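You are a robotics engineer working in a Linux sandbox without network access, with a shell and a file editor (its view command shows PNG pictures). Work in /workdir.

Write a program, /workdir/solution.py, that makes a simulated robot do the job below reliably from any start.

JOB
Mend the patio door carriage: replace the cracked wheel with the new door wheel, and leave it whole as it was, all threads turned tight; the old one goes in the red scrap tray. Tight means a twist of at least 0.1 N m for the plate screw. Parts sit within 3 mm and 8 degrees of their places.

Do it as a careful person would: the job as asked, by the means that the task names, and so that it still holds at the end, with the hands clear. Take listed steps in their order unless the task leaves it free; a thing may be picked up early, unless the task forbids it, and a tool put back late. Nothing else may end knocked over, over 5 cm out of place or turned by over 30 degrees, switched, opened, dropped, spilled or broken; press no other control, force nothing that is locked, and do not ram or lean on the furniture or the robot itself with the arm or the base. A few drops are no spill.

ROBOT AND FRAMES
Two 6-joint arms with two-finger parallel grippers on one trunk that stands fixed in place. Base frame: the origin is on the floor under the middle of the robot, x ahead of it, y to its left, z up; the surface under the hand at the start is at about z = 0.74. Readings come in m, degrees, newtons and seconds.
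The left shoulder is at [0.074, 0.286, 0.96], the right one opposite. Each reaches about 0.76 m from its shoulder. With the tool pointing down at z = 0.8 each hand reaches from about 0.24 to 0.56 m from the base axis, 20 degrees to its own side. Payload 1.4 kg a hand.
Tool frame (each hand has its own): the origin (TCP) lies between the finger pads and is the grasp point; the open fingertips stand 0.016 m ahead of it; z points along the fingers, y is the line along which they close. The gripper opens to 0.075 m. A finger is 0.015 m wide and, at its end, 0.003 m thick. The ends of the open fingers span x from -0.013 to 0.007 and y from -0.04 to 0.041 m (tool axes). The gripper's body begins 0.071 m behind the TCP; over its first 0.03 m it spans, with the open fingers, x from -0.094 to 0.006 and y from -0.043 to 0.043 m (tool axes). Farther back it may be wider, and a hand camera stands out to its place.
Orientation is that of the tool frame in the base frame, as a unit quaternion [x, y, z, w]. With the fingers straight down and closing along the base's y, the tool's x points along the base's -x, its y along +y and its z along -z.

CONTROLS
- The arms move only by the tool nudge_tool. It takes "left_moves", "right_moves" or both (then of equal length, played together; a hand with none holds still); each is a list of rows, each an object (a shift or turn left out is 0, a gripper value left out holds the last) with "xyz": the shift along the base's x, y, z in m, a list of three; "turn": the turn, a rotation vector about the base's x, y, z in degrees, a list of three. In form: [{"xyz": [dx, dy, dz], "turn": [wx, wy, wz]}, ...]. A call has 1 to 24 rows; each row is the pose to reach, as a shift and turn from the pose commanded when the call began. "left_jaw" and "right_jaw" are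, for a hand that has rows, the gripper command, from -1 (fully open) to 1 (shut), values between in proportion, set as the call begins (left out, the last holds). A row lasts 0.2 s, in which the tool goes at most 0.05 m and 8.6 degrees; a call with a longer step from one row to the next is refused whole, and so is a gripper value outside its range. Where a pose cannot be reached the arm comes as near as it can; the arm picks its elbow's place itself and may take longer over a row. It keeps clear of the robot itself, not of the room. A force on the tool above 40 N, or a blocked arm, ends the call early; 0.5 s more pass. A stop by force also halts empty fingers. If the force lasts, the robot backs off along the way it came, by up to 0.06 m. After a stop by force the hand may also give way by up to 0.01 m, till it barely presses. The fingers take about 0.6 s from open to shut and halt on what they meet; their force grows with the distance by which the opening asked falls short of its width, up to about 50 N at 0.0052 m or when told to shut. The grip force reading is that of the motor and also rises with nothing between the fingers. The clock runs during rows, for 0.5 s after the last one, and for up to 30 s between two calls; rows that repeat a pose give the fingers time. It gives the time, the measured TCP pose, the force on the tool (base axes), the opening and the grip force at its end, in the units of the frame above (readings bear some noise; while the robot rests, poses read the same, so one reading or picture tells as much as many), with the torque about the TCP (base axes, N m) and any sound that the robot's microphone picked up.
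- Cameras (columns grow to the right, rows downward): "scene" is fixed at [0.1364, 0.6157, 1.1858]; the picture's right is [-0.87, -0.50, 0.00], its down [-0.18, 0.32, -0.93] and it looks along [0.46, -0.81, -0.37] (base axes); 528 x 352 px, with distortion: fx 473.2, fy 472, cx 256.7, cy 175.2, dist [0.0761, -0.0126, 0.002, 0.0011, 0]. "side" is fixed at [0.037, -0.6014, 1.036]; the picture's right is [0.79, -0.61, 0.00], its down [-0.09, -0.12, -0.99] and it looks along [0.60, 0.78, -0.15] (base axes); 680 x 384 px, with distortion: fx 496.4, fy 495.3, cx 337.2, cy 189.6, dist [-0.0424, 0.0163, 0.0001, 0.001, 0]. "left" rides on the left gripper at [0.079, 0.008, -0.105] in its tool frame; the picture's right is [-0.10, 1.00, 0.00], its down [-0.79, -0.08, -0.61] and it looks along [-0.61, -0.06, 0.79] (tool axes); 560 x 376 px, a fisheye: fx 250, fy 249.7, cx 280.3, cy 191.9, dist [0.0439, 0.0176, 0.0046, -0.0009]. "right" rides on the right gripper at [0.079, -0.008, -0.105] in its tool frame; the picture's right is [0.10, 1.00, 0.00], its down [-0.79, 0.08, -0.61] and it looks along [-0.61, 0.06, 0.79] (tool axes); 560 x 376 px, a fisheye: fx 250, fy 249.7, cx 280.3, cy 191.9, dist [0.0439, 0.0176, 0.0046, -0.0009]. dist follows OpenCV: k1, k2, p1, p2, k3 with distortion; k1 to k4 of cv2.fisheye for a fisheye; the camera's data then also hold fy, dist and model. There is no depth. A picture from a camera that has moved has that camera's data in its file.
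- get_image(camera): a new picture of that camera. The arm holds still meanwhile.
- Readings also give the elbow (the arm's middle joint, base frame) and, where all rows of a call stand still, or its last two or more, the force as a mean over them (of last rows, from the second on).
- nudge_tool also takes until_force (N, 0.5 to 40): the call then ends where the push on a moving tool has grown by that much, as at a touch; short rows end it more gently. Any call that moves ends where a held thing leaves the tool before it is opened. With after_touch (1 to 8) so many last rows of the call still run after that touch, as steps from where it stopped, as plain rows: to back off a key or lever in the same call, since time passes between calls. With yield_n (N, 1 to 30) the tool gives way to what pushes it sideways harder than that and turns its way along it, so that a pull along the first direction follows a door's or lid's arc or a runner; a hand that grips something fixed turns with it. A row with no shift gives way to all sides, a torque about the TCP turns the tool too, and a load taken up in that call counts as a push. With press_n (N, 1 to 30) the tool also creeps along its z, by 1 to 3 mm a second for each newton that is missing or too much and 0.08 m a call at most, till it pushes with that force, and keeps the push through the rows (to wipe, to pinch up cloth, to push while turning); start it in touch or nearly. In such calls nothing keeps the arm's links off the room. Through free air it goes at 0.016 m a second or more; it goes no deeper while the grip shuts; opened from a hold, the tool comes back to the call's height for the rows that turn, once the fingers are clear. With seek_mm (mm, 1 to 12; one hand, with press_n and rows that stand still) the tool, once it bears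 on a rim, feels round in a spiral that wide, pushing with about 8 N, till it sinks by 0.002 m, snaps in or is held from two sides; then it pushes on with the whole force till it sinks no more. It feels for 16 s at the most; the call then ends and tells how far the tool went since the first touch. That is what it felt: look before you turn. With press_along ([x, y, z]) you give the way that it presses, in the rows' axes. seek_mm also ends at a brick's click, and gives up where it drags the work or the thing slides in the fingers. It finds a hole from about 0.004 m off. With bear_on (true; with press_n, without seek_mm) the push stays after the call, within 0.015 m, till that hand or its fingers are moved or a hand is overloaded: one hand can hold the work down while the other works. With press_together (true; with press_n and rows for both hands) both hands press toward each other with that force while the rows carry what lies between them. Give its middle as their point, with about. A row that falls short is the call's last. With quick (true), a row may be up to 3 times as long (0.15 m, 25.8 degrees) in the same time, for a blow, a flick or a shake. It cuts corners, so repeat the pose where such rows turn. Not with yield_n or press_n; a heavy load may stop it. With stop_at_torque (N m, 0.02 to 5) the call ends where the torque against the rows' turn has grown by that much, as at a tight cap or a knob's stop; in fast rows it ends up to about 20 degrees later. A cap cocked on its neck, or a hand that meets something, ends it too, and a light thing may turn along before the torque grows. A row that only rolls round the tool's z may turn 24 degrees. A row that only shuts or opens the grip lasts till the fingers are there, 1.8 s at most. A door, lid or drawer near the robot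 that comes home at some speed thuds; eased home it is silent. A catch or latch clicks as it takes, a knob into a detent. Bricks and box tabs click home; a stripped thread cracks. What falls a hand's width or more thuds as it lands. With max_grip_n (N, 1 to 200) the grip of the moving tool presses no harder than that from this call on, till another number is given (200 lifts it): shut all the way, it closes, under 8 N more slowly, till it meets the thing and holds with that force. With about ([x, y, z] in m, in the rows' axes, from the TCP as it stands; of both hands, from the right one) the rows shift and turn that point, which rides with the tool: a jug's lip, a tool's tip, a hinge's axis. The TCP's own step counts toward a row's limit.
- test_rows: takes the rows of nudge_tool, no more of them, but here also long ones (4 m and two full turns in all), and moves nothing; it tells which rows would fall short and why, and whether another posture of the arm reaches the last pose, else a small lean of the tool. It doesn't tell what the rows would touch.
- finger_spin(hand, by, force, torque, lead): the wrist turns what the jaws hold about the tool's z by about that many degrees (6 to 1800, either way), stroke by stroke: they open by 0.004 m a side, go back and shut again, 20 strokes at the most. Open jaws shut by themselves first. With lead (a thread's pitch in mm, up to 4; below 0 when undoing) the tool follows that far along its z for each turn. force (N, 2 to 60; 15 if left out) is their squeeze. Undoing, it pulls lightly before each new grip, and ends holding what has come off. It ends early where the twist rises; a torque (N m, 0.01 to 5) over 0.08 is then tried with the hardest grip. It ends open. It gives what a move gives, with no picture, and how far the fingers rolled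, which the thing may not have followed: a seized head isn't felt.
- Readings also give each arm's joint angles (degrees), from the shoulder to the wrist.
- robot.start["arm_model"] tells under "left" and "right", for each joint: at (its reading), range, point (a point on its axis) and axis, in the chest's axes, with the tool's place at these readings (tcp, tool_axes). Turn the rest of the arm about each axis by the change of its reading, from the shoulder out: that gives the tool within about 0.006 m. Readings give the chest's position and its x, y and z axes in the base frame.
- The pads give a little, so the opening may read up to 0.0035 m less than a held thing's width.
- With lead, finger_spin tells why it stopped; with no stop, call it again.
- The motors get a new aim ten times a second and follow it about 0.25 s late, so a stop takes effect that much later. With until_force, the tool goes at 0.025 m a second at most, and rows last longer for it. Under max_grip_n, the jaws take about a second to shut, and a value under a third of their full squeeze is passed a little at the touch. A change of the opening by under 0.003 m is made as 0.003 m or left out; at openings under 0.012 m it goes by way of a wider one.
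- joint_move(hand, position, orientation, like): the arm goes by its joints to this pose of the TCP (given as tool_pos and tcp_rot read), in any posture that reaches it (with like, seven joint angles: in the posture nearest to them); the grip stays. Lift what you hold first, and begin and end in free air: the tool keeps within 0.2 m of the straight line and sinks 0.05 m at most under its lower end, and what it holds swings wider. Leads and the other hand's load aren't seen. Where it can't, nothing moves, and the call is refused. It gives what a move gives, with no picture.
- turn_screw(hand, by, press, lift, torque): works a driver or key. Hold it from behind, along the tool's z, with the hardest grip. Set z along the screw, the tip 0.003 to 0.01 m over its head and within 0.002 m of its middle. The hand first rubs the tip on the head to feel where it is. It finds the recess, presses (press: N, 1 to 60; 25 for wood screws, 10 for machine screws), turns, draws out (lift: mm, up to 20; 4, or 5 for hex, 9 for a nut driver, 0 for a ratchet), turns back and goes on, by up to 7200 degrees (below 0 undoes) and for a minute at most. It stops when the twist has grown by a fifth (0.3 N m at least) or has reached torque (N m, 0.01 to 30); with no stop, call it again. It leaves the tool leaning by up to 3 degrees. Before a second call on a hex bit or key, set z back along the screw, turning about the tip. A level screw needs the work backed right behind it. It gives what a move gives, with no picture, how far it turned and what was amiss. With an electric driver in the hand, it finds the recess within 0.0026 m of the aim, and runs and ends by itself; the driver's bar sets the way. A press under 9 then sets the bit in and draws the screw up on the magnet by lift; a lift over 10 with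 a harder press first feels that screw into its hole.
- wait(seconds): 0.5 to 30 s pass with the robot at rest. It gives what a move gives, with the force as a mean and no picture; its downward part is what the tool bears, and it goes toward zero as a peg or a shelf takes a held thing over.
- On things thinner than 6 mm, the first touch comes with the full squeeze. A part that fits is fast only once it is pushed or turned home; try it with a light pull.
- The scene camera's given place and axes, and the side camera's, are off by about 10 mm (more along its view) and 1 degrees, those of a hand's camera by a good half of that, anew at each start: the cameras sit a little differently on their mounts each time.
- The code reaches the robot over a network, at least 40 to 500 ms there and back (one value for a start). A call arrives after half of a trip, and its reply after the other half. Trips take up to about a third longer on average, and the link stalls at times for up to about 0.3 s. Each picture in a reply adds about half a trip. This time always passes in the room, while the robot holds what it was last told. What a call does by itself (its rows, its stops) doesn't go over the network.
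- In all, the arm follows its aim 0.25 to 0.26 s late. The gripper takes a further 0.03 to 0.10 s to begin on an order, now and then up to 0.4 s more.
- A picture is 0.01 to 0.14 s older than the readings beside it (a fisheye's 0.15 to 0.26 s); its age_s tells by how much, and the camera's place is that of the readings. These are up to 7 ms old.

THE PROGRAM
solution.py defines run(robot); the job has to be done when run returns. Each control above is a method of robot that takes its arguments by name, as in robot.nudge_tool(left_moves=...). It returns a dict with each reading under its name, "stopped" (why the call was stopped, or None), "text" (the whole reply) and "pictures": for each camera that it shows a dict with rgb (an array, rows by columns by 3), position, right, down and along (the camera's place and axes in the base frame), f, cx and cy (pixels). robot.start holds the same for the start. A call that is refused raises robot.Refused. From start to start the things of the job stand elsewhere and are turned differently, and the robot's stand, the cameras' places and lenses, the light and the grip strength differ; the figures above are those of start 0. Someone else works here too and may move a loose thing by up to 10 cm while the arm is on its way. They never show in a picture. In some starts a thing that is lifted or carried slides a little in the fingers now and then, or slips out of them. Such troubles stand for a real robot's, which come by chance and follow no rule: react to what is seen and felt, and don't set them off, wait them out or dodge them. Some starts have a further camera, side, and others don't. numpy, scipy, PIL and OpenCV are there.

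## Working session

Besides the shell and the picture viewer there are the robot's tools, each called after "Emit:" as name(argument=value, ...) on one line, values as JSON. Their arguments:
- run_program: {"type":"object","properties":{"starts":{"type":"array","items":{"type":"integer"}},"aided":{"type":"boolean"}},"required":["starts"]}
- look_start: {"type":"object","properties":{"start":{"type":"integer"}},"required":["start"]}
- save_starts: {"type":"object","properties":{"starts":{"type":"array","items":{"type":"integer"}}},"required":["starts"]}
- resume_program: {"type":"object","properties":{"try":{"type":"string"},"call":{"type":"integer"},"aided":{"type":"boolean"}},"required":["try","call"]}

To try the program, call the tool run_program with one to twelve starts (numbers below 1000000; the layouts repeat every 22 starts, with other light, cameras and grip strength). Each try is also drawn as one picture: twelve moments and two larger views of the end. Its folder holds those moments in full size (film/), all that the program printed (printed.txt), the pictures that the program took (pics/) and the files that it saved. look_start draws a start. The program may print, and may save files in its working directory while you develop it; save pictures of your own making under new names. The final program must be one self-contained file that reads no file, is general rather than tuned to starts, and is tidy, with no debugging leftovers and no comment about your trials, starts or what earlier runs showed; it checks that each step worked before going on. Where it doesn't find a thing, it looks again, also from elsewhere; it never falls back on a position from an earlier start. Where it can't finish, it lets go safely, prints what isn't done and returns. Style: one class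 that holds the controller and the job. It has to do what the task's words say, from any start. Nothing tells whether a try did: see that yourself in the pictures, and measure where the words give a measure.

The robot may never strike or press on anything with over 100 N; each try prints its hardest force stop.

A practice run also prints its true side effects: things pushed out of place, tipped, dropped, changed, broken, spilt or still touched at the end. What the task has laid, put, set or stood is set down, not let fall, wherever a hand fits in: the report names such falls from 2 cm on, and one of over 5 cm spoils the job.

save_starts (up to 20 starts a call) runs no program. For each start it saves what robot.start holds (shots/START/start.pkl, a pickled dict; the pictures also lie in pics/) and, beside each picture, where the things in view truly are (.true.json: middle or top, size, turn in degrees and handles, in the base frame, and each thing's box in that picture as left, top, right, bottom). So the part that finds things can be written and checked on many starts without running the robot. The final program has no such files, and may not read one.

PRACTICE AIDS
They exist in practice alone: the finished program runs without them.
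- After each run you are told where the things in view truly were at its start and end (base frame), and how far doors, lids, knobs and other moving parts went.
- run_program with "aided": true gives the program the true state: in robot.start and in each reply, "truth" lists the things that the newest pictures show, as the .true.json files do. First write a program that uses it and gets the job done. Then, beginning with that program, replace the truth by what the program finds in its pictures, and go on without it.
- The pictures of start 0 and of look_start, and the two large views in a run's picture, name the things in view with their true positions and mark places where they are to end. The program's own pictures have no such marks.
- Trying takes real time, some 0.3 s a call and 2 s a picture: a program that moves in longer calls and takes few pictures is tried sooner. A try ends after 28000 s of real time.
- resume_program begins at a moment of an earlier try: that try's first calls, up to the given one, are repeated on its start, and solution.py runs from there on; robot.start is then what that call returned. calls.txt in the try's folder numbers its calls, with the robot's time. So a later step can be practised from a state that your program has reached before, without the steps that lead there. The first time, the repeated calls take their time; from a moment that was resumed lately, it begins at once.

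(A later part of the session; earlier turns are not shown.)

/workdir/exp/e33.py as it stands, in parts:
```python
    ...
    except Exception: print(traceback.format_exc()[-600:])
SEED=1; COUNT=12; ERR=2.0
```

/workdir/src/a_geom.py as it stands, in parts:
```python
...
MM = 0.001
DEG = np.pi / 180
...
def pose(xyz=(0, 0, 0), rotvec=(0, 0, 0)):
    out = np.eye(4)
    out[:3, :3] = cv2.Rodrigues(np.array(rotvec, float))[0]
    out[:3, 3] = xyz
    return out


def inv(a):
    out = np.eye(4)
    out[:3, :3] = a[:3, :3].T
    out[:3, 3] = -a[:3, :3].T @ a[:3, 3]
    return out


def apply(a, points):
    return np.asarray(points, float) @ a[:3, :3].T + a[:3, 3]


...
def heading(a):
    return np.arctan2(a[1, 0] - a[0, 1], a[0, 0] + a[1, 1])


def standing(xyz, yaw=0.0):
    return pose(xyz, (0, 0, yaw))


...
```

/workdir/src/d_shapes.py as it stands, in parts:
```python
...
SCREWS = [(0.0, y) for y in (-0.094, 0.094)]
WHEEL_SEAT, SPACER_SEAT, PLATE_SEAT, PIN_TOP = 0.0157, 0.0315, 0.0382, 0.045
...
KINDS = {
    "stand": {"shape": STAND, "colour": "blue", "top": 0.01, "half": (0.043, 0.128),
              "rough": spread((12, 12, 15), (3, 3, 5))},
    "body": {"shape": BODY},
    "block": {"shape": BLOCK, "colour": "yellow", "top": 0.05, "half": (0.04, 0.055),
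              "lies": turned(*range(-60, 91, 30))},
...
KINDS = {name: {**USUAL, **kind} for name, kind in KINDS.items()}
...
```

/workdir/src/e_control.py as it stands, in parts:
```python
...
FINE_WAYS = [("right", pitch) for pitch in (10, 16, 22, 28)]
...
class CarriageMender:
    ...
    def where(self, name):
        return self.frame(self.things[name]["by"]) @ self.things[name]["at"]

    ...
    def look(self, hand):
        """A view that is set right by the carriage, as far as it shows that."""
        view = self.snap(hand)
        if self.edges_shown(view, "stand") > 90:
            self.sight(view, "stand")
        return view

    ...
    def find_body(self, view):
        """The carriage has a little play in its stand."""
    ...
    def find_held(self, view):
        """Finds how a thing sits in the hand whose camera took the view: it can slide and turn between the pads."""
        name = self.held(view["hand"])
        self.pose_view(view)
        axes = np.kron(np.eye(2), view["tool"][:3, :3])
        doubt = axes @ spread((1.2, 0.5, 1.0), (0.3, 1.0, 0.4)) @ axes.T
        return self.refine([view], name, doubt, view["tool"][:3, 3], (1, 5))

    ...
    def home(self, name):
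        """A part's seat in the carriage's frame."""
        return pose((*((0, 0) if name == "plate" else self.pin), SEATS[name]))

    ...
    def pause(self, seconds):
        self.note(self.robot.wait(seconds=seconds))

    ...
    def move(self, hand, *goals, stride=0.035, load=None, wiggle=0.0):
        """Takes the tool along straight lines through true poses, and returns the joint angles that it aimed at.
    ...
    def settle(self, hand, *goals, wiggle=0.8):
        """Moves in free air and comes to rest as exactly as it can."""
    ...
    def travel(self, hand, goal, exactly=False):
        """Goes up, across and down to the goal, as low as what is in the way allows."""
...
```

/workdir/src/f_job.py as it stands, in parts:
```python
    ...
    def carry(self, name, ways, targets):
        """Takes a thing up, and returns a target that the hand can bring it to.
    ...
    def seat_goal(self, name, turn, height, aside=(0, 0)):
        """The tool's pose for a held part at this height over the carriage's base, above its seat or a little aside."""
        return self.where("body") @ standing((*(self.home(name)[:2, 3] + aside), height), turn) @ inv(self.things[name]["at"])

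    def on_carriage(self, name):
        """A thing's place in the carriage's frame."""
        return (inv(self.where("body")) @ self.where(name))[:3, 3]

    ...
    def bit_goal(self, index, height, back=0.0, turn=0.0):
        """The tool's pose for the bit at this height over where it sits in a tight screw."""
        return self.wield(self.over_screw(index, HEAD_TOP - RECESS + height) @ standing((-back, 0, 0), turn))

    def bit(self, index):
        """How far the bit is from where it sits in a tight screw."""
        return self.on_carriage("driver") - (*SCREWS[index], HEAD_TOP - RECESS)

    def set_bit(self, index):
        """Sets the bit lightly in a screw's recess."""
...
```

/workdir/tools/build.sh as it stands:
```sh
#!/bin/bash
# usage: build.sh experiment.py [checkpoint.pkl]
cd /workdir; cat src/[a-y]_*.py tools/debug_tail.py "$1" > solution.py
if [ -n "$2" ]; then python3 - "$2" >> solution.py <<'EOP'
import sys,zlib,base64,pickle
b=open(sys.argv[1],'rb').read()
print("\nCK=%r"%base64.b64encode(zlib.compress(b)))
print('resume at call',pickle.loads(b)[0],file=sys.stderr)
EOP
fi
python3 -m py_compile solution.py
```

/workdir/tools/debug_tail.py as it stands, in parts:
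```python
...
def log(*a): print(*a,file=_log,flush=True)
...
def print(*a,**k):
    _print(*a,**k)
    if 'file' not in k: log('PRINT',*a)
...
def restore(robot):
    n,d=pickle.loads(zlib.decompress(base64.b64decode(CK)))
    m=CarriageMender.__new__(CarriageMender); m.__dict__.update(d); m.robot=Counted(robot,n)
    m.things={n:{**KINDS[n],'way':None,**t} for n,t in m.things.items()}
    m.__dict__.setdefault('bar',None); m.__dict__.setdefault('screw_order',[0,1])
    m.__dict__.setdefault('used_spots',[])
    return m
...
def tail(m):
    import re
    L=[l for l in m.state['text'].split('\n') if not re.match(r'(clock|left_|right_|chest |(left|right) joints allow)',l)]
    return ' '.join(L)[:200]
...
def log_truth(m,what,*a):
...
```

```bash
cd /workdir; cat tools/crop.py tools/mont.py tools/show.sh tools/last.sh; ls runs/066_start64/pics | head -20; cat runs/014_start*/printed.txt | head -40
```

```text
import cv2,sys,numpy as np
def crop(f,x0,y0,x1,y1,k,grid=True):
    a=cv2.imread(f) if isinstance(f,str) else f
    b=cv2.resize(a[y0:y1,x0:x1],None,fx=k,fy=k,interpolation=cv2.INTER_CUBIC)
    if grid:
        for x in range((x0+19)//20*20,x1,20):
            X=int((x-x0+0.5)*k); cv2.line(b,(X,0),(X,6),(0,255,255)); cv2.putText(b,str(x),(X-10,18),0,0.4,(0,255,255))
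        for y in range((y0+19)//20*20,y1,20):
            Y=int((y-y0+0.5)*k); cv2.line(b,(0,Y),(6,Y),(0,255,255)); cv2.putText(b,str(y),(8,Y+4),0,0.4,(0,255,255))
    return b
if __name__=='__main__':
    cv2.imwrite(sys.argv[1],crop(sys.argv[2],*map(int,sys.argv[3:7]),float(sys.argv[7])))
import cv2,sys,numpy as np
def mont(files,out,cols=3,w=None,labels=None):
    ims=[]
    for i,f in enumerate(files):
        a=cv2.imread(f) if isinstance(f,str) else f.copy()
        if a is None: continue
        if w: a=cv2.resize(a,(w,int(a.shape[0]*w/a.shape[1])),interpolation=cv2.INTER_AREA if w<a.shape[1] else cv2.INTER_CUBIC)
        lab=labels[i] if labels else (f[-28:] if isinstance(f,str) else '')
        cv2.putText(a,str(lab),(3,14),0,0.45,(0,255,255),1)
        ims.append(a)
    H=max(a.shape[0] for a in ims);W=max(a.shape[1] for a in ims)
    rows=(len(ims)+cols-1)//cols
    M=np.zeros((rows*H,cols*W,3),np.uint8)
    for i,a in enumerate(ims):
        M[i//cols*H:i//cols*H+a.shape[0],i%cols*W:i%cols*W+a.shape[1]]=a
    cv2.imwrite(out,M)
if __name__=='__main__':
    mont(sys.argv[4:],sys.argv[1],int(sys.argv[2]),int(sys.argv[3]) or None)
#!/bin/bash
# usage: show.sh run [from-step] [keep-regex for truth]: compact log
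python3 - "$@" <<'EOP'
import sys,re,os
run=sys.argv[1]; step=sys.argv[2] if len(sys.argv)>2 else None; keep=sys.argv[3] if len(sys.argv)>3 else None
import glob
f=glob.glob(f'/workdir/runs/{run}*/log.txt')[0]
on=step is None
out=[]
for l in open(f):
    l=l.rstrip()
    if l.startswith(f'##### {step} '): on=True
    if not on or re.match(r'snap|travel|body',l): continue
    if l.startswith('      T '):
        if keep: out[-1]+='  T '+' | '.join(p for p in l[8:].split(' | ') if re.search(keep,p))
        continue
    out.append(re.sub(r'^ +',' ',l))
for l in out: print(l[:int(os.environ.get('W',240))])
EOP
d=$(ls -d /workdir/runs/* | tail -1); echo $d
grep -v "play\|snap\|align\|  sink" $d/log.txt | sed -E 's/^ +T .*(e plate[^|]*\|[^|]*\|[^|]*)\|.*/      \1/' | cut -c1-200 | head -${1:-80}
000_left.json
000_left.png
000_right.json
000_right.png
000_scene.json
000_scene.png
000_side.json
000_side.png
004_right.json
004_right.png
006_right.json
006_right.png
009_right.json
009_right.png
011_right.json
011_right.png
014_right.json
014_right.png
016_right.json
016_right.png
```

```bash
cd /workdir; cat > exp/e36.py <<'E'
def S(m,tag):
    o=m.body_truth
    T=m.robot.truth
    s=sorted([np.round((np.array(t['centre'])-o)/MM).astype(int).tolist()+[t.get('tilt')] for t in T if t['name']=='plate screw'],key=lambda s:s[1])
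    sh=[(np.round((np.array(t['pivot'])-o)/MM).astype(int).tolist(),t['now']) for t in T if 'shaft' in t['name']]
    log('TT',tag,m.robot.n,np.round(m.on_carriage('driver')/MM,1),s,sh,m.state['right_wrist_force'],tail(m))
def run(robot):
    m=restore(robot); W=KINDS['driver']['weight']
    try:
        for index,press in ((1,5),(0,12)):
            m.set_bit(index); S(m,'set')
            m.move('right',m.bit_goal(index,m.bit(index)[2]),load=W-press,wiggle=0.2); S(m,'pressed')
            m.pause(1); S(m,'waited')
            h=m.bit(index)[2]
            m.move('right',m.bit_goal(index,h),load=W-1); S(m,'eased')
            for k in range(1,9):
                m.move('right',m.bit_goal(index,h+k*0.0015),load=W,stride=0.0005); S(m,'up')
            m.move('right',m.bit_goal(index,0.03),stride=0.004); S(m,'off')
    except Exception: print(traceback.format_exc()[-600:])
E
tools/build.sh exp/e36.py runs/066_start64/ck_02.pkl
```

```text
resume at call 113
```

Emit:
resume_program(try="runs/066_start64", call=113, aided=true)

```text
start 64: the program ran to its end; ended at 373 s after 59 calls; force stops 0; side effects: bog block power is still touched; picture: runs/070_start64/film.png
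truly, at the start (base frame, m): door wheel middle [0.513, 0.181, 0.748], turned -84.0 degrees; door wheel middle [0.484, -0.04, 0.764], turned -90.0 degrees; side plate middle [0.49, 0.0, 0.788], turned -90.0 degrees; plate screw middle [0.49, 0.094, 0.782], turned -90.0 degrees; plate screw middle [0.49, -0.094, 0.782], turned -90.0 degrees; cracked wheel middle [0.484, 0.04, 0.764], turned -90.0 degrees; red scrap tray top [0.606, 0.066, 0.744], turned 90.0 degrees; electric cross screwdriver middle [0.558, -0.268, 0.899], turned -81.0 degrees; carriage body middle [0.49, 0.0, 0.767], turned -90.0 degrees; way bar (green end pushed in: it drives in; red: o middle [0.553, -0.268, 0.848], slid to 0.005 (shut -0.005, open 0.005); electric cross screwdriver shaft middle [0.558, -0.268, 0.795], turned to -0.0 degrees (shut 0.0, open 360.0); tool block middle [0.559, -0.268, 0.775], turned -81.0 degrees; scrap tray middle [0.606, 0.066, 0.754], turned 0.0 degrees
truly, at the end (base frame, m): door wheel middle [0.513, 0.181, 0.748], turned -84.0 degrees; door wheel middle [0.484, -0.04, 0.764], turned -90.0 degrees; side plate middle [0.49, 0.0, 0.788], turned -90.0 degrees; plate screw middle [0.49, 0.094, 0.786], turned -135.0 degrees; plate screw middle [0.49, -0.094, 0.786], turned 17.0 degrees; cracked wheel middle [0.484, 0.04, 0.764], turned -90.0 degrees; red scrap tray top [0.606, 0.066, 0.744], turned 90.0 degrees; electric cross screwdriver middle [0.491, -0.093, 0.947], turned -68.0 degrees; way bar (green end pushed in: it drives in; red: o middle [0.496, -0.091, 0.896], slid to -0.005 (shut -0.005, open 0.005); electric cross screwdriver shaft middle [0.491, -0.092, 0.843], turned to 10265.7 degrees (shut 0.0, open 360.0); carriage body middle [0.49,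 0.0, 0.767], turned -90.0 degrees; scrap tray middle [0.606, 0.066, 0.754], turned 0.0 degrees; tool block middle [0.558, -0.268, 0.775], turned -81.0 degrees; leaflet middle [0.794, -0.073, 0.873], turned -91.0 degrees
truly, parts that move: way bar (green end pushed in: it drives in; red: o slides from -5 (shut) to 5 (open) mm: 5 at the start, -5 to 5 on the way, -5 at the end; electric cross screwdriver shaft turns from 0 (shut) to 360 (open) degrees: -0 at the start, -0 to 10265.7 on the way, 10265.7 at the end
Traceback (most recent call last):
  File "solution.py", line 1855, in run
    m.set_bit(index); S(m,'set')
    ~~~~~~~~~^^^^^^^
  File "solution.py", line 1649, in set_bit
    raise Trouble("the bit missed the recess")
<run_path>.Trouble: the bit missed the recess
```

```bash
cd /workdir; grep -E "^TT|^>>|PRINT" runs/070_start64/log.txt | cut -c1-230
```

```text
>> watched  driver@[0.6, 94.2, 65.2] 
>> watched  driver@[0.3, 95.3, 57.7] 
>> watched  driver@[0.2, 94.6, 60.2] 
>> watched  driver@[1.4, 95.0, 60.0] 
>> over the screw  driver@[-0.6, 94.3, 57.5] 
>> down  driver@[-0.9, 93.6, 50.8] 
>> rubbed  driver@[-0.7, 93.5, 49.2] 
>> set in  driver@[-0.6, 94.1, 49.2] 
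>> watched  driver@[-1.0, 94.3, 50.5] 
TT set 139 [-1.  94.3 50.5] [[0, -94, 46, 0], [0, 94, 46, 0]] [([0, 94, 51], 10196.3)] [-0.4, -1.5, -1.7] 
TT pressed 140 [-0.8 93.3 49.3] [[0, -94, 46, 0], [0, 94, 46, 0]] [([0, 94, 51], 10265.7)] [-0.4, -0.5, 0.8] 
TT waited 141 [-0.8 93.2 49.3] [[0, -94, 46, 0], [0, 94, 46, 0]] [([0, 94, 51], 10265.7)] [-1.3, -1.1, 0.3] 
TT eased 142 [-1.3 92.9 49.9] [[0, -94, 46, 0], [0, 94, 46, 0]] [([0, 94, 51], 10265.7)] [3.5, 4.1, 0.2] 
TT up 144 [-1.  93.5 51.1] [[0, -94, 46, 0], [0, 94, 46, 0]] [([1, 95, 53], 10265.7)] [0.5, 0.3, -3.2] 
TT up 145 [-0.5 94.1 52.5] [[0, -94, 46, 0], [0, 94, 46, 0]] [([2, 95, 54], 10265.7)] [-0.3, -0.2, -2.8] 
TT up 146 [-0.5 94.  52.9] [[0, -94, 46, 0], [0, 94, 46, 0]] [([1, 95, 54], 10265.7)] [1.1, 0.8, -3.3] 
TT up 147 [-0.8 93.5 53.8] [[0, -94, 46, 0], [0, 94, 46, 0]] [([1, 95, 55], 10265.7)] [-0.3, -0.4, -3.7] 
TT up 148 [ 1.8 95.2 60.1] [[0, -94, 46, 0], [0, 94, 46, 0]] [([4, 97, 62], 10265.7)] [-1.1, -0.3, -3.2] 
TT up 149 [ 1.1 95.  60.4] [[0, -94, 46, 0], [0, 94, 46, 0]] [([3, 97, 62], 10265.7)] [-0.7, -0.3, -3.5] 
TT up 150 [ 0.  94.6 61.3] [[0, -94, 46, 0], [0, 94, 46, 0]] [([2, 96, 63], 10265.7)] [-1.0, -1.0, -3.3] 
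TT up 151 [ 1.1 94.7 63.2] [[0, -94, 46, 0], [0, 94, 46, 0]] [([3, 96, 65], 10265.7)] [-1.4, -0.7, -3.7] 
TT off 152 [-1.1 92.4 72.9] [[0, -94, 46, 0], [0, 94, 46, 0]] [([1, 94, 74], 10265.7)] [2.4, 1.3, -2.3] 
>> watched  driver@[-0.0, -94.5, 67.9] 
>> watched  driver@[0.9, -94.0, 59.3] 
>> watched  driver@[0.4, -93.3, 59.1] 
>> over the screw  driver@[0.4, -93.3, 59.1] 
>> down  driver@[-0.1, -93.1, 53.3] 
>> rubbed  driver@[1.2, -92.4, 51.6] 
>> set in  driver@[1.4, -92.3, 51.9] 
>> watched  driver@[1.2, -91.8, 52.8] 
PRINT Traceback (most recent call last):
```

```bash
cd /workdir; grep -E "^TT|SUM" runs/069_start64/log.txt | cut -c1-200 | head -60; for r in runs/05[6-9]_* runs/06[0-5]_*; do echo $r $(grep -c "^TT" $r/log.txt) $(grep SUM $r/log.txt | head -3 | cut -c1-150); done | head -30
```

```text
TT try [[0.2, 2.0], [-0.0, 2.0]] [-0.2, -1.9, -1.9, -0.3, -0.2, -0.1] 298 [-0.5  1.8 49.4] [[0, 2, 58, 0]] [[1, 97, 53, 0], [1, -91, 52, 0]] 
TT try [[-0.3, -0.3], [-0.5, -0.3]] [0.3, 0.2, 1.8, 0.2, -0.1, -0.1] 300 [-0.9 -0.6 45.7] [[-1, -1, 55, 0]] [[0, 94, 48, 0], [1, -94, 49, 0]] 
TT try [[0.6, 0.5], [1.3, 0.5]] [-0.8, -0.5, -0.5, -0.1, 0.2, 0.2] 302 [ 0.3  0.3 48. ] [[0, 0, 57, 0]] [[2, 95, 51, 0], [1, -93, 51, 0]] 
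TT try [[0.2, -0.3], [0.6, -0.3]] [-0.3, 0.4, -1.8, -0.1, 0.2, 0.1] 304 [-0.2 -0.6 49.3] [[0, -1, 59, 0]] [[1, 94, 53, 0], [1, -94, 52, 0]] 
TT try [[0.0, -0.3], [0.5, -0.3]] [-0.2, 0.3, 0.1, 0.0, 0.0, 0.1] 306 [-0.3 -0.6 47.4] [[0, -1, 56, 0]] [[1, 94, 50, 0], [1, -94, 51, 0]] 
TT try [[1.1, -0.3], [0.3, -0.3]] [-0.7, 0.3, -0.9, 0.1, 0.1, -0.2] 308 [ 0.2 -0.6 48.4] [[1, -1, 57, 0]] [[1, 94, 51, 0], [2, -94, 51, 0]] 
TT try [[-0.5, -0.6], [0.2, -0.6]] [0.1, 0.6, 2.3, 0.1, -0.0, 0.2] 310 [-0.7 -0.9 45.2] [[0, -1, 54, 0]] [[1, 94, 48, 0], [1, -94, 48, 0]] 
TT try [[0.3, -0.7], [-0.8, -0.7]] [0.2, 0.7, -1.1, 0.0, -0.3, -0.3] 312 [-0.8 -0.9 48.6] [[-1, -1, 58, 0]] [[0, 94, 51, 0], [1, -94, 52, 0]] 
TT down [[-1.0, 1.2], [-1.1, 1.2]] 313 [-1.6  0.9 43.5] [[0, -1, 53, 0]] [[0, 94, 47, 0], [0, -94, 47, 0]] 
TT down [[-1.5, 0.6], [-1.7, 0.6]] 314 [-2.2  0.4 40.2] [[-1, -1, 50, 0]] [[0, 94, 46, 0], [0, -94, 46, 0]] 
TT down [[-1.1, 0.9], [-1.3, 0.9]] 315 [-1.7  0.6 40. ] [[0, -1, 50, 0]] [[0, 94, 46, 0], [0, -94, 46, 0]] 
TT down [[-0.3, 1.1], [-0.5, 1.1]] 316 [-1.   0.8 40. ] [[0, 0, 49, 0]] [[0, 94, 46, 0], [0, -94, 46, 0]] 
TT down [[-0.6, 1.4], [-0.8, 1.4]] 317 [-1.3  1.1 38.7] [[0, 0, 48, 0]] [[0, 94, 46, 0], [0, -94, 46, 0]] 
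TT try [[-1.3, 0.8], [-1.0, 0.8]] [1.1, -0.8, 0.8, -0.0, -0.2, 0.1] 322 [-1.4  0.4 46.7] [[-1, 0, 56, 0]] [[-1, 95, 50, 0], [-1, -93, 50, 0]] 
TT try [[0.2, 1.4], [0.3, 1.4]] [-0.3, -1.4, -1.1, -0.1, -0.3, 0.0] 324 [-0.   1.1 48.6] [[0, 1, 58, 0]] [[0, 95, 52, 0], [0, -93, 51, 0]] 
TT try [[0.2, -0.4], [0.0, -0.4]] [-0.2, 0.4, 1.6, 0.1, -0.1, -0.0] 326 [-0.2 -0.8 45.9] [[0, -1, 55, 0]] [[0, 93, 49, 0], [0, -95, 49, 0]] 
TT try [[0.3, -1.0], [0.6, -1.0]] [-0.2, 0.9, -2.1, 0.1, 0.4, 0.1] 328 [ 0.2 -1.3 49.6] [[0, -2, 59, 0]] [[0, 93, 52, 0], [0, -95, 53, 0]] 
TT try [[2.5, 0.2], [2.6, 0.2]] [-2.4, -0.2, -2.8, 0.1, 0.4, 0.0] 330 [ 2.3 -0.2 50.3] [[2, 0, 59, 0]] [[2, 94, 53, 0], [3, -94, 53, 0]] 
TT try [[-0.8, -0.8], [-0.3, -0.8]] [0.6, 0.7, 3.3, 0.1, 0.0, 0.1] 332 [-1.1 -1.3 44.2] [[-1, -2, 53, 0]] [[-1, 93, 47, 0], [0, -95, 47, 0]] 
TT try [[0.6, 0.4], [0.0, 0.4]] [-0.3, -0.4, -2.5, -0.1, 0.1, -0.2] 334 [-0.2  0.1 50. ] [[0, 0, 59, 0]] [[0, 95, 53, 0], [1, -93, 53, 0]] 
TT try [[-1.1, -0.4], [-1.6, -0.4]] [1.2, 0.3, 0.6, 0.1, -0.3, -0.1] 336 [-2.  -0.9 46.9] [[-2, -1, 56, 0]] [[-2, 94, 50, 0], [-1, -94, 50, 0]] 
TT down [[0.3, 0.3], [-0.0, 0.3]] 337 [-0.6 -0.2 46.6] [[0, 0, 56, 0]] [[0, 95, 50, 0], [1, -93, 50, 0]] 
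TT down [[0.6, 0.8], [0.3, 0.8]] 338 [-0.3  0.3 46.2] [[0, 0, 56, 0]] [[0, 95, 50, 0], [1, -93, 49, 0]] 
TT down [[0.6, 0.4], [0.5, 0.4]] 339 [-0.1 -0.2 43.1] [[0, 0, 52, 1]] [[1, 95, 47, 1], [0, -94, 46, 0]] 
TT down [[0.6, 0.2], [0.5, 0.2]] 340 [-0.1 -0.4 41.3] [[0, 0, 51, 1]] [[5, 98, 47, 2], [0, -94, 46, 0]] 
TT down [[0.5, 0.7], [0.3, 0.7]] 341 [-0.3  0.1 41.4] [[0, 0, 51, 1]] [[5, 98, 47, 1], [0, -94, 46, 0]] 
SUM BAD at 1
SUM good descents 1
runs/056_start40 11
runs/057_start40 25
runs/058_start44 0
runs/058_start45 0
runs/058_start46 0
runs/058_start47 0
runs/058_start48 0
runs/058_start49 0
runs/058_start50 0
runs/058_start51 0
runs/058_start52 0
runs/058_start53 0
runs/058_start54 0
runs/059_start40 26 SUM BAD at 12 (([[-1, -2, 60, 3]], [[-1, 92, 55, 3], [-1, -97, 54, 3]]), array([-1.5, -1.5, 50.5])) ([[0, -1, 51, 3]], [[0, 84, 47, 3], [0, -94, 46, 0 SUM good descents 10
runs/060_start47 12 SUM fatal 12
runs/061_start47 0
runs/062_start40 5
runs/063_start40 5
runs/064_start40 12
runs/065_start40 5
```

```bash
cd /workdir; cat tools/seat2.py; python3 tools/seat2.py | tail -40 | cut -c1-220
```

```text
import glob,re,sys,ast
import numpy as np
from collections import Counter
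rows=[]
for f in sorted(glob.glob('runs/0[2-9]*/log.txt')):
    L=open(f).read().split('\n'); on=False; over=None; n=0
    for i,l in enumerate(L):
        if l.startswith('#####'): on='fit the plate' in l
        if on and re.match(r'>> (over the pin|seeking|seated)',l) and i+1<len(L) and L[i+1].startswith('      T'):
            s=[(ast.literal_eval(a),int(b)) for a,b in re.findall(r'e screw (\[[^]]*\]) (\d+)',L[i+1])]
            p=re.findall(r'e plate (\[[^]]*\])',L[i+1])
            if 'over' in l: over=s; n=0; P=p
            elif 'seeking' in l: n+=1
            else:
                bad=[np.hypot(a[0],abs(a[1])-94)>1.5 or t>8 for a,t in s]
                off=[(a[0],a[1]-int(np.sign(a[1]))*94) for a,t in over]
                print(f[5:-8],P,off,n,'BAD %s'%s if any(bad) or len(s)<2 else '')
039_start30 ['[0, 0, 60]'] [(1, 0), (1, 0)] 4 BAD [([1, 95, 46], 24), ([0, -94, 46], 0)]
039_start34 ['[1, -1, 59]'] [(2, -1), (1, -1)] 1 
039_start39 ['[0, -1, 58]'] [(1, -1), (1, -1)] 1 
039_start40 ['[0, -1, 59]'] [(0, -1), (0, -1)] 2 BAD [([-7, 91, 47], 0), ([0, -94, 46], 0)]
039_start41 ['[1, -1, 59]'] [(2, -1), (1, 0)] 2 BAD [([10, 97, 47], 3), ([0, -94, 46], 0)]
039_start43 ['[0, 0, 58]'] [(0, 1), (1, 1)] 1 
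058_start44 ['[0, 0, 59]'] [(0, 0), (1, 0)] 1 
058_start45 ['[0, 1, 59]'] [(1, 2), (2, 2)] 1 
058_start46 ['[1, -1, 59]'] [(2, -1), (1, 0)] 1 
058_start47 ['[1, 0, 60]'] [(2, 2), (2, 2)] 3 BAD [([8, 97, 48], 7), ([5, -91, 47], 1)]
058_start48 ['[0, 0, 58]'] [(0, 1), (1, 1)] 1 
058_start49 ['[0, 0, 59]'] [(1, 0), (1, 1)] 1 
058_start50 ['[1, -1, 58]'] [(2, 1), (2, 0)] 1 
058_start51 ['[1, 0, 59]'] [(2, 1), (2, 1)] 1 
058_start52 ['[0, 1, 59]'] [(1, 1), (1, 0)] 1 
058_start53 ['[1, -1, 59]'] [(0, -1), (1, 0)] 1 
058_start54 ['[0, 0, 60]'] [(1, 1), (1, 2)] 1 
060_start47 ['[0, -1, 58]'] [(1, 0), (1, 0)] 1 
060_start47 ['[0, -2, 58]'] [(1, -1), (1, -1)] 1 
060_start47 ['[-1, -1, 60]'] [(1, 0), (0, 1)] 1 
060_start47 ['[0, -1, 59]'] [(0, -2), (0, -2)] 1 
060_start47 ['[-1, -1, 59]'] [(-1, 0), (0, 0)] 1 
060_start47 ['[-1, -1, 60]'] [(0, 0), (0, 0)] 1 
060_start47 ['[-1, -1, 58]'] [(0, 0), (0, 0)] 1 
060_start47 ['[-1, -1, 59]'] [(0, 0), (0, 0)] 1 
060_start47 ['[-1, -1, 59]'] [(0, 0), (0, 0)] 1 
060_start47 ['[-1, -2, 58]'] [(-1, -2), (-1, -2)] 1 
060_start47 ['[-1, -1, 60]'] [(0, 0), (0, 0)] 1 
060_start47 ['[-1, -1, 58]'] [(-1, -2), (-1, -1)] 1 
060_start47 ['[0, -2, 60]'] [(1, -2), (0, -2)] 1 BAD [([8, 90, 47], 3), ([0, -94, 46], 0)]
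066_start55 ['[-1, -1, 59]'] [(0, 0), (0, -1)] 1 
066_start56 ['[0, -1, 59]'] [(1, 0), (1, 0)] 1 
066_start57 ['[0, -2, 58]'] [(0, -1), (0, -1)] 1 
066_start58 ['[0, 0, 60]'] [(1, 0), (1, 0)] 1 
066_start60 ['[1, 1, 60]'] [(0, 1), (1, 1)] 1 
066_start61 ['[0, 0, 61]'] [(1, 1), (1, 1)] 5 
066_start62 ['[0, 0, 59]'] [(1, -1), (0, -1)] 1 
066_start63 ['[0, 0, 60]'] [(0, 0), (1, 1)] 1 
066_start64 ['[0, -2, 57]'] [(2, -1), (1, -1)] 1 BAD [([4, 89, 49], 65), ([0, -94, 46], 0)]
066_start65 ['[-1, 0, 59]'] [(0, 1), (0, 1)] 1 
```

```bash
cd /workdir; cat > tools/firstbad.py <<'E'
import glob,re,ast
import numpy as np
for f in sorted(glob.glob('runs/0[1-9]*/log.txt')):
    L=open(f).read().split('\n'); prev=None; was=False; out=0
    for i,l in enumerate(L):
        if l.startswith('      T '):
            s=[ast.literal_eval(a)+[int(b)] for a,b in re.findall(r'e screw (\[[^]]*\]) (\d+)',l)]
            p=[ast.literal_eval(a)+[int(b)] for a,b in re.findall(r'e plate (\[[^]]*\]) (\d+)',l)]
        elif l.startswith('TT'):
            q=re.findall(r'\[(-?\d+), (-?\d+), (-?\d+), (\d+)\]',l)
            q=[list(map(int,x)) for x in q]
            p=[x for x in q if abs(x[1])<20]; s=[x for x in q if abs(x[1])>60]
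        else: continue
        if not p or len(s)<2 or abs(p[0][0])>6 or abs(p[0][1])>6 or p[0][2]>64: continue
        s.sort(key=lambda x:-x[1])
        bad=any(np.hypot(x[0]-p[0][0],abs(x[1]-p[0][1])-94)>3.2 or x[3]>10 for x in s)
        if bad and not was and prev and out<2: print(f[5:-8],L[i-1][:22] if l[0]==' ' else l[:10],'| before',prev,'| after',p,s); out+=1
        was=bad; prev=(p,s)
E
python3 tools/firstbad.py
```

```text
024_start0 >> pushed 39.4 [-0.4,  | before ([[2, 0, 55, 1]], [[3, 95, 49, 1], [4, -93, 48, 1]]) | after [[0, -1, 50, 1]] [[4, 97, 47, 2], [0, -94, 46, 0]]
025_start0 >> seeking  plate@[0.2 | before ([[0, -1, 57, 0]], [[1, 94, 51, 0], [1, -94, 51, 0]]) | after [[0, 0, 52, 1]] [[4, 98, 47, 1], [0, -94, 46, 0]]
026_start2 >> seeking  plate@[-0. | before ([[1, -1, 58, 0]], [[2, 94, 52, 0], [2, -94, 52, 0]]) | after [[0, 0, 52, 0]] [[5, 97, 47, 2], [0, -94, 46, 0]]
031_start11 >> seeking  plate@[0.3 | before ([[0, 0, 57, 0]], [[1, 95, 52, 0], [1, -93, 51, 0]]) | after [[1, 0, 52, 1]] [[5, 98, 47, 1], [0, -94, 46, 0]]
031_start16 >> seeking  plate@[-0. | before ([[1, -1, 58, 0]], [[2, 94, 52, 0], [2, -94, 52, 0]]) | after [[1, 0, 52, 1]] [[6, 97, 47, 1], [0, -94, 46, 0]]
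031_start7 >> seeking  plate@[1.0 | before ([[0, 0, 58, 0]], [[1, 94, 51, 0], [2, -94, 52, 0]]) | after [[1, 0, 53, 1]] [[0, 94, 46, 0], [8, -94, 48, 1]]
034_start4 >> seeking  plate@[0.1 | before ([[0, 0, 61, 0]], [[0, 95, 55, 0], [0, -93, 55, 0]]) | after [[0, 1, 52, 0]] [[4, 98, 47, 1], [0, -94, 46, 0]]
039_start28 >> seeking  plate@[0.4 | before ([[0, 0, 58, 0]], [[1, 95, 52, 0], [1, -93, 52, 0]]) | after [[0, 0, 51, 1]] [[0, 94, 46, 0], [-7, -100, 53, 74]]
039_start30 >> seeking  plate@[-0. | before ([[0, 0, 60, 0]], [[1, 94, 54, 0], [1, -94, 54, 0]]) | after [[1, 0, 52, 1]] [[4, 98, 47, 1], [0, -94, 46, 0]]
039_start40 >> seeking  plate@[-0. | before ([[0, -1, 59, 0]], [[0, 93, 54, 0], [0, -95, 53, 0]]) | after [[0, 0, 54, 0]] [[-7, 91, 48, 2], [0, -94, 47, 0]]
039_start41 >> seeking  plate@[0.5 | before ([[1, -1, 59, 0]], [[2, 93, 53, 0], [1, -94, 52, 0]]) | after [[1, 0, 53, 0]] [[8, 94, 47, 0], [2, -93, 47, 0]]
044_start40 TT plain 2 | before ([[0, -1, 61, 0]], [[1, 94, 56, 0], [1, -94, 55, 0]]) | after [[0, 0, 51, 1]] [[5, 97, 47, 1], [0, -94, 46, 0]]
047_start40 TT loosed  | before ([[2, -2, 58, 0]], [[3, 92, 52, 0], [3, -96, 52, 0]]) | after [[4, -2, 52, 12]] [[4, 92, 47, 14], [4, -96, 47, 15]]
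048_start40 TT plain 3 | before ([[-1, 0, 58, 0]], [[0, 94, 52, 0], [-1, -94, 52, 0]]) | after [[-1, -1, 50, 1]] [[0, 94, 46, 0], [-5, -98, 47, 1]]
050_start40 TT plain 2 | before ([[0, 1, 58, 0]], [[0, 96, 52, 0], [1, -93, 51, 0]]) | after [[-1, 0, 48, 0]] [[2, 98, 49, 63], [0, -94, 46, 0]]
053_start40 TT fast [- | before ([[0, -1, 60, 1]], [[1, 94, 55, 1], [0, -94, 53, 1]]) | after [[-1, -1, 48, 0]] [[0, 94, 46, 17], [0, -94, 46, 0]]
055_start40 >>    creep [-0.3, -0. | before ([[0, -1, 56, 0]], [[0, 94, 49, 0], [1, -94, 50, 0]]) | after [[0, -1, 52, 1]] [[0, 94, 46, 0], [4, -92, 47, 2]]
058_start47 >> seeking  plate@[-0. | before ([[1, 0, 60, 0]], [[2, 96, 53, 0], [2, -92, 54, 0]]) | after [[1, 1, 52, 0]] [[4, 98, 47, 1], [5, -90, 47, 0]]
058_start51 >> seeking  plate@[-0. | before ([[1, 0, 59, 0]], [[2, 95, 53, 0], [2, -93, 53, 0]]) | after [[0, 0, 49, 1]] [[0, 94, 46, 0], [5, -91, 47, 0]]
059_start40 TT plain 3 | before ([[-1, -2, 60, 3]], [[-1, 92, 55, 3], [-1, -97, 54, 3]]) | after [[0, -1, 51, 3]] [[0, 84, 47, 3], [0, -94, 46, 0]]
060_start47 >> seeking  plate@[0.1 | before ([[0, -2, 60, 0]], [[1, 92, 54, 0], [0, -96, 54, 0]]) | after [[0, 0, 51, 1]] [[4, 90, 47, 1], [0, -94, 46, 0]]
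062_start40 >> let go   | before ([[1, 0, 48, 0]], [[0, 94, 46, 0], [-1, -94, 48, 3]]) | after [[1, 0, 48, 0]] [[0, 94, 46, 0], [-4, -94, 49, 62]]
066_start64 >> seeking  plate@[-1. | before ([[0, -2, 57, 0]], [[2, 93, 51, 0], [1, -95, 51, 0]]) | after [[0, -1, 48, 0]] [[3, 89, 49, 65], [0, -94, 46, 0]]
069_start64 TT down [[ | before ([[0, 0, 52, 1]], [[1, 95, 47, 1], [0, -94, 46, 0]]) | after [[0, 0, 51, 1]] [[5, 98, 47, 2], [0, -94, 46, 0]]
```

```bash
cd /workdir; cat > exp/e37.py <<'E'
def screws(m):
    o=m.body_truth
    S=sorted([np.round((np.array(t['centre'])-o)/MM).astype(int).tolist()+[t.get('tilt')] for t in m.robot.truth if t['name']=='plate screw'],key=lambda s:-s[1])
    P=[np.round((np.array(t['centre'])-o)/MM).astype(int).tolist()+[t.get('tilt')] for t in m.robot.truth if t['name']=='side plate']
    return P,S
def ends(m):
    return np.round((apply(inv(m.where('body'))@m.where('plate'),[(*xy,0) for xy in SCREWS[::-1]])-[(*xy,0) for xy in SCREWS[::-1]])/MM,1).tolist()
def T(m,tag):
    log('TT',tag,m.robot.n,ends(m),*screws(m),tail(m))
def bad(m):
    P,S=screws(m)
    return len(S)<2 or any(np.hypot(s[0]-P[0][0],abs(s[1]-P[0][1])-94)>3.6 or s[3]>10 for s in S)
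def run(robot):
    m=restore(robot); name='plate'; weight=2.7; rng=np.random.default_rng(SEED); n=0
    turn = heading(m.carry(name, FINE_WAYS, [m.where("body") @ m.home(name)])) - heading(m.where("body"))
    def goal(z,aside,roll):
        return m.where('body')@standing((*aside,z),turn)@pose(rotvec=(roll*DEG,0,0))@inv(m.things[name]['at'])
    try:
        m.travel("right", m.seat_goal(name, turn, PIN_TOP + 0.022), exactly=True)
        view = m.look("right"); m.find_body(view); m.find_held(view); log_truth(m,'hover')
        for k in range(COUNT):
            roll=ROLL*(-1)**(k//3); aside=rng.uniform(-1,1,2)*SPREAD
            m.settle('right',goal(0.054,aside,roll))
            if k%3==0:
                view = m.look("right"); m.find_body(view); m.find_held(view)
            T(m,'hover')
            for z in STEPS:
                m.move('right',goal(z,aside,roll),stride=0.004); T(m,'  down')
                if bad(m): break
            if bad(m): log('SUM BAD at',k); break
            m.move('right',goal(0.054,aside,roll),stride=0.004)
            if bad(m): T(m,'SUM BAD going up'); break
    except Exception: print(traceback.format_exc()[-600:])
SEED=1; COUNT=18; ROLL=3.0; SPREAD=0.0015; STEPS=(0.046,0.044)
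E
tools/build.sh exp/e37.py runs/066_start64/ck_09.pkl
```

```text
resume at call 283
```

Emit:
resume_program(try="runs/066_start64", call=283, aided=true)

```text
start 64: the program ran to its end; ended at 792 s after 91 calls; force stops 0; side effects: bog cover is still touched; picture: runs/071_start64/film.png
truly, at the start (base frame, m): door wheel middle [0.513, 0.181, 0.748], turned -84.0 degrees; door wheel middle [0.484, -0.04, 0.764], turned -90.0 degrees; side plate middle [0.49, 0.0, 0.788], turned -90.0 degrees; plate screw middle [0.49, 0.094, 0.782], turned -90.0 degrees; plate screw middle [0.49, -0.094, 0.782], turned -90.0 degrees; cracked wheel middle [0.484, 0.04, 0.764], turned -90.0 degrees; red scrap tray top [0.606, 0.066, 0.744], turned 90.0 degrees; electric cross screwdriver middle [0.558, -0.268, 0.899], turned -81.0 degrees; carriage body middle [0.49, 0.0, 0.767], turned -90.0 degrees; way bar (green end pushed in: it drives in; red: o middle [0.553, -0.268, 0.848], slid to 0.005 (shut -0.005, open 0.005); electric cross screwdriver shaft middle [0.558, -0.268, 0.795], turned to -0.0 degrees (shut 0.0, open 360.0); tool block middle [0.559, -0.268, 0.775], turned -81.0 degrees; scrap tray middle [0.606, 0.066, 0.754], turned 0.0 degrees
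truly, at the end (base frame, m): door wheel middle [0.483, 0.039, 0.764], turned -150.0 degrees; spacer ring middle [0.484, 0.039, 0.775], turned -95.0 degrees; door wheel middle [0.484, -0.04, 0.764], turned -92.0 degrees; spacer ring middle [0.484, -0.04, 0.775], turned -92.0 degrees; side plate middle [0.489, 0.0, 0.796], turned -90.0 degrees; plate screw middle [0.49, 0.094, 0.786], turned 35.0 degrees; plate screw middle [0.49, -0.094, 0.796], turned 9.0 degrees; cracked wheel middle [0.608, 0.064, 0.752], turned -143.0 degrees; red scrap tray top [0.606, 0.066, 0.744], turned 90.0 degrees; carriage body middle [0.49, 0.0, 0.767], turned -90.0 degrees; scrap tray middle [0.606, 0.066, 0.754], turned 0.0 degrees; electric cross screwdriver shaft middle [0.558, -0.267, 0.795], turned to 10196.3 degrees (shut 0.0, open 360.0); way bar (green end pushed in: it drives in; red: o middle [0.564, -0.266, 0.848], slid to -0.005 (shut -0.005, open 0.005); tool block middle [0.558, -0.268, 0.775], turned -81.0 degrees; electric cross screwdriver middle [0.56, -0.266, 0.899], turned -81.0 degrees; leaflet middle [0.794, -0.073, 0.873], turned -91.0 degrees
truly, parts that move: way bar (green end pushed in: it drives in; red: o slides from -5 (shut) to 5 (open) mm: 5 at the start, -5 to 5 on the way, -5 at the end; electric cross screwdriver shaft turns from 0 (shut) to 360 (open) degrees: -0 at the start, -0 to 10196.3 on the way, 10196.3 at the end
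```

```bash
cd /workdir; d=$(ls -d runs/* | tail -1); echo $d; grep -E "^TT|SUM" $d/log.txt | cut -c1-170
```

```text
runs/071_start64
TT hover 298 [[-0.3, 0.6, 58.5], [-0.2, 0.8, 49.1]] [[0, 0, 63, 3]] [[1, 95, 61, 3], [1, -92, 52, 3]] 
TT   down 299 [[1.0, 2.7, 57.2], [1.4, 3.0, 46.6]] [[2, 2, 62, 3]] [[3, 97, 61, 3], [4, -91, 51, 3]] 
TT   down 300 [[1.1, 2.7, 55.6], [1.5, 3.0, 45.1]] [[3, 2, 60, 3]] [[3, 97, 60, 3], [4, -91, 49, 3]] 
TT hover 302 [[-1.6, 1.3, 57.8], [-1.9, 1.5, 47.7]] [[-1, 1, 62, 3]] [[0, 96, 61, 3], [0, -92, 51, 3]] 
TT   down 303 [[-1.7, 1.7, 52.5], [-1.7, 2.0, 42.2]] [[-1, 1, 57, 3]] [[0, 96, 56, 3], [0, -94, 46, 0]] 
TT   down 304 [[-1.2, 1.8, 52.3], [-1.1, 2.1, 41.9]] [[0, 1, 57, 3]] [[1, 96, 56, 3], [0, -93, 46, 2]] 
TT hover 306 [[-1.1, -0.0, 59.1], [-0.9, 0.2, 49.2]] [[0, 0, 64, 3]] [[1, 95, 63, 3], [1, -94, 53, 3]] 
TT   down 307 [[1.0, 1.0, 57.6], [1.0, 1.4, 46.6]] [[2, 1, 62, 3]] [[2, 96, 61, 3], [3, -93, 50, 3]] 
TT   down 308 [[0.9, 1.0, 56.6], [1.3, 1.4, 45.7]] [[2, 1, 61, 3]] [[2, 96, 60, 3], [3, -93, 49, 3]] 
TT hover 311 [[3.8, -0.5, 53.5], [3.4, -0.3, 62.5]] [[4, 0, 67, 3]] [[5, 95, 56, 3], [5, -94, 65, 3]] 
TT   down 312 [[2.0, -0.0, 45.0], [1.7, 0.2, 54.3]] [[3, 0, 59, 3]] [[4, 94, 48, 3], [4, -94, 57, 3]] 
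TT   down 313 [[2.6, 0.0, 43.4], [2.3, 0.2, 52.3]] [[3, 0, 57, 3]] [[5, 94, 47, 1], [4, -94, 55, 3]] 
TT hover 315 [[-0.6, -1.7, 47.3], [-0.6, -1.5, 57.5]] [[0, -1, 62, 3]] [[0, 93, 51, 3], [1, -95, 61, 3]] 
TT   down 316 [[1.2, -0.7, 45.1], [1.2, -0.5, 54.4]] [[2, 0, 59, 3]] [[2, 94, 49, 3], [3, -94, 58, 3]] 
TT   down 317 [[-0.4, -0.5, 41.0], [-0.0, -0.3, 50.7]] [[1, 0, 55, 3]] [[0, 94, 46, 0], [2, -95, 54, 3]] 
TT hover 319 [[0.6, 0.1, 48.3], [0.2, 0.4, 58.1]] [[1, 1, 62, 3]] [[1, 96, 52, 3], [2, -93, 61, 3]] 
TT   down 320 [[0.4, -1.0, 39.9], [0.2, -0.7, 50.3]] [[0, 0, 54, 3]] [[0, 94, 46, 0], [2, -94, 54, 3]] 
TT   down 321 [[0.5, -0.2, 39.5], [0.4, 0.1, 49.4]] [[1, 1, 53, 3]] [[0, 94, 46, 0], [2, -93, 53, 3]] 
TT hover 324 [[-2.0, 0.3, 55.3], [-1.7, 0.5, 47.3]] [[-2, 0, 60, 2]] [[-1, 95, 58, 2], [-3, -93, 50, 2]] 
TT   down 325 [[-0.6, 1.5, 52.2], [-0.5, 1.7, 42.5]] [[0, 1, 57, 3]] [[0, 96, 55, 3], [-1, -92, 47, 5]] 
TT   down 326 [[-0.9, 1.0, 49.7], [-0.7, 1.2, 40.5]] [[0, 0, 54, 3]] [[0, 95, 53, 3], [0, -94, 46, 0]] 
TT hover 328 [[0.5, 1.4, 63.4], [1.1, 1.7, 53.0]] [[2, 0, 68, 3]] [[2, 95, 67, 3], [2, -93, 57, 3]] 
TT   down 329 [[-1.7, -0.3, 51.4], [-1.4, -0.0, 41.0]] [[-1, -1, 55, 3]] [[-1, 94, 54, 3], [0, -94, 46, 0]] 
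TT   down 330 [[-1.6, -0.1, 51.0], [-1.3, 0.2, 40.6]] [[-1, -1, 55, 3]] [[0, 94, 54, 3], [0, -94, 46, 0]] 
TT hover 332 [[-1.7, -1.1, 60.0], [-1.5, -0.9, 50.3]] [[-1, -2, 64, 3]] [[0, 93, 63, 3], [0, -94, 54, 3]] 
TT   down 333 [[-0.3, -0.0, 53.3], [-0.3, 0.3, 42.5]] [[1, -1, 57, 3]] [[1, 94, 57, 3], [0, -93, 46, 3]] 
TT   down 334 [[-0.8, -0.0, 51.8], [-0.5, 0.3, 41.0]] [[0, -1, 56, 3]] [[1, 94, 55, 3], [0, -94, 46, 0]] 
TT hover 337 [[0.4, -1.1, 48.7], [-0.2, -0.9, 58.1]] [[0, 0, 62, 3]] [[1, 94, 51, 3], [-1, -95, 61, 3]] 
TT   down 338 [[-1.1, -1.6, 41.8], [-1.4, -1.3, 51.6]] [[-1, -1, 56, 3]] [[0, 94, 46, 0], [-2, -96, 55, 3]] 
TT   down 339 [[-1.0, -1.4, 41.9], [-1.3, -1.2, 51.7]] [[-1, -1, 56, 3]] [[0, 94, 46, 0], [-2, -96, 55, 3]] 
TT hover 341 [[-0.2, -0.9, 47.8], [-0.0, -0.6, 57.7]] [[0, 0, 62, 3]] [[1, 94, 51, 3], [-1, -95, 61, 3]] 
TT   down 342 [[1.2, 0.2, 45.4], [1.2, 0.5, 54.7]] [[2, 1, 60, 3]] [[3, 95, 49, 3], [1, -94, 58, 3]] 
TT   down 343 [[0.0, -1.1, 40.2], [0.0, -0.9, 49.8]] [[1, 0, 55, 3]] [[0, 94, 46, 0], [-1, -95, 54, 3]] 
TT hover 345 [[1.0, 2.1, 50.9], [0.5, 2.3, 59.8]] [[1, 2, 65, 3]] [[1, 96, 54, 3], [0, -93, 63, 3]] 
TT   down 346 [[-1.3, 0.8, 41.1], [-1.3, 1.1, 51.6]] [[0, 1, 56, 3]] [[0, 94, 46, 0], [-2, -94, 55, 3]] 
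TT   down 347 [[-0.2, 0.6, 41.4], [-0.6, 0.8, 51.1]] [[0, 1, 56, 3]] [[0, 94, 46, 0], [-1, -94, 55, 3]] 
TT hover 350 [[0.5, -0.3, 53.5], [0.4, -0.1, 44.7]] [[1, -1, 58, 3]] [[1, 94, 56, 3], [0, -94, 47, 3]] 
TT   down 351 [[0.6, 0.1, 50.9], [0.5, 0.3, 41.4]] [[1, -1, 55, 3]] [[1, 94, 54, 3], [0, -94, 46, 0]] 
TT   down 352 [[-0.0, -0.5, 49.4], [-0.3, -0.2, 40.1]] [[0, -1, 54, 3]] [[1, 94, 53, 3], [0, -94, 46, 0]] 
TT hover 354 [[-0.7, -0.7, 58.3], [-0.7, -0.4, 48.8]] [[0, -2, 63, 3]] [[1, 93, 62, 3], [-1, -95, 52, 3]] 
TT   down 355 [[1.8, 0.6, 58.2], [1.8, 0.9, 47.6]] [[2, 0, 63, 3]] [[3, 95, 62, 3], [2, -93, 51, 3]] 
TT   down 356 [[1.8, 0.2, 56.6], [1.8, 0.5, 45.8]] [[2, 0, 61, 3]] [[3, 95, 60, 3], [2, -93, 49, 3]] 
TT hover 358 [[-0.6, 0.4, 60.3], [-0.4, 0.6, 50.6]] [[0, 0, 65, 3]] [[0, 95, 64, 3], [0, -93, 54, 3]] 
TT   down 359 [[1.0, 2.4, 57.2], [1.6, 2.7, 46.4]] [[2, 1, 62, 3]] [[3, 96, 61, 3], [2, -92, 50, 3]] 
TT   down 360 [[0.7, 2.6, 55.9], [1.1, 3.0, 45.0]] [[2, 1, 60, 3]] [[2, 96, 60, 3], [2, -92, 49, 3]] 
TT hover 363 [[1.7, 0.6, 53.4], [1.5, 0.8, 62.4]] [[1, 1, 67, 3]] [[2, 95, 56, 3], [1, -93, 65, 3]] 
TT   down 364 [[1.5, -0.4, 42.5], [0.8, -0.2, 51.5]] [[1, 0, 56, 3]] [[1, 93, 46, 5], [2, -93, 55, 3]] 
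TT   down 365 [[0.4, -0.8, 40.4], [-0.1, -0.6, 49.6]] [[0, 0, 54, 3]] [[0, 94, 46, 0], [1, -94, 53, 3]] 
TT hover 367 [[2.2, 0.8, 52.8], [1.6, 1.0, 62.0]] [[2, 1, 66, 3]] [[3, 95, 55, 3], [2, -93, 65, 3]] 
TT   down 368 [[0.1, 1.0, 43.0], [-0.1, 1.3, 52.5]] [[1, 0, 57, 3]] [[2, 94, 47, 3], [1, -93, 56, 3]] 
TT   down 369 [[0.8, 0.1, 40.1], [0.4, 0.4, 49.2]] [[0, 0, 53, 3]] [[0, 94, 46, 0], [1, -93, 52, 3]] 
TT hover 371 [[0.9, 2.2, 50.5], [1.2, 2.4, 60.0]] [[2, 2, 65, 3]] [[2, 96, 54, 3], [3, -92, 64, 3]] 
TT   down 372 [[0.5, 1.0, 41.2], [0.5, 1.2, 51.1]] [[1, 1, 55, 3]] [[0, 94, 46, 0], [2, -92, 54, 3]] 
TT   down 373 [[0.2, 1.0, 39.4], [0.2, 1.3, 49.3]] [[1, 1, 53, 3]] [[0, 94, 46, 0], [1, -93, 53, 3]] 
```

```bash
cd /workdir; python3 - <<'E'
s=open('exp/e37.py').read()
a=s.index("        for k in range(COUNT):"); b=s.index("    except Exception")
s=s[:a]+'''        for k in range(COUNT):
            side=(-1)**(k//2); roll=ROLL*side; aside=rng.uniform(-1,1,2)*SPREAD
            m.settle('right',goal(0.052,aside,roll))
            if k%2==0:
                view = m.look("right"); m.find_body(view); m.find_held(view)
            T(m,'hover')
            for z,r in ((0.044,3),(0.042,2),(0.041,1.3),(0.040,0.7),(0.039,0.2),(0.038,0),(0.037,-0.5)):
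                m.move('right',goal(z,aside,r*side),stride=0.004,load=weight-1); T(m,'  down')
                if bad(m) or screws(m)[0][0][2]<50: break
            if bad(m): log('SUM BAD at',k); break
            m.move('right',goal(0.052,aside,0),stride=0.004,load=weight)
            if bad(m): T(m,'SUM BAD going up'); break
'''+s[b:]
s=s.replace('COUNT=18','COUNT=12').replace('SPREAD=0.0015','SPREAD=0.001')
open('exp/e38.py','w').write(s)
E
tools/build.sh exp/e38.py runs/066_start64/ck_09.pkl
```

```text
resume at call 283
```

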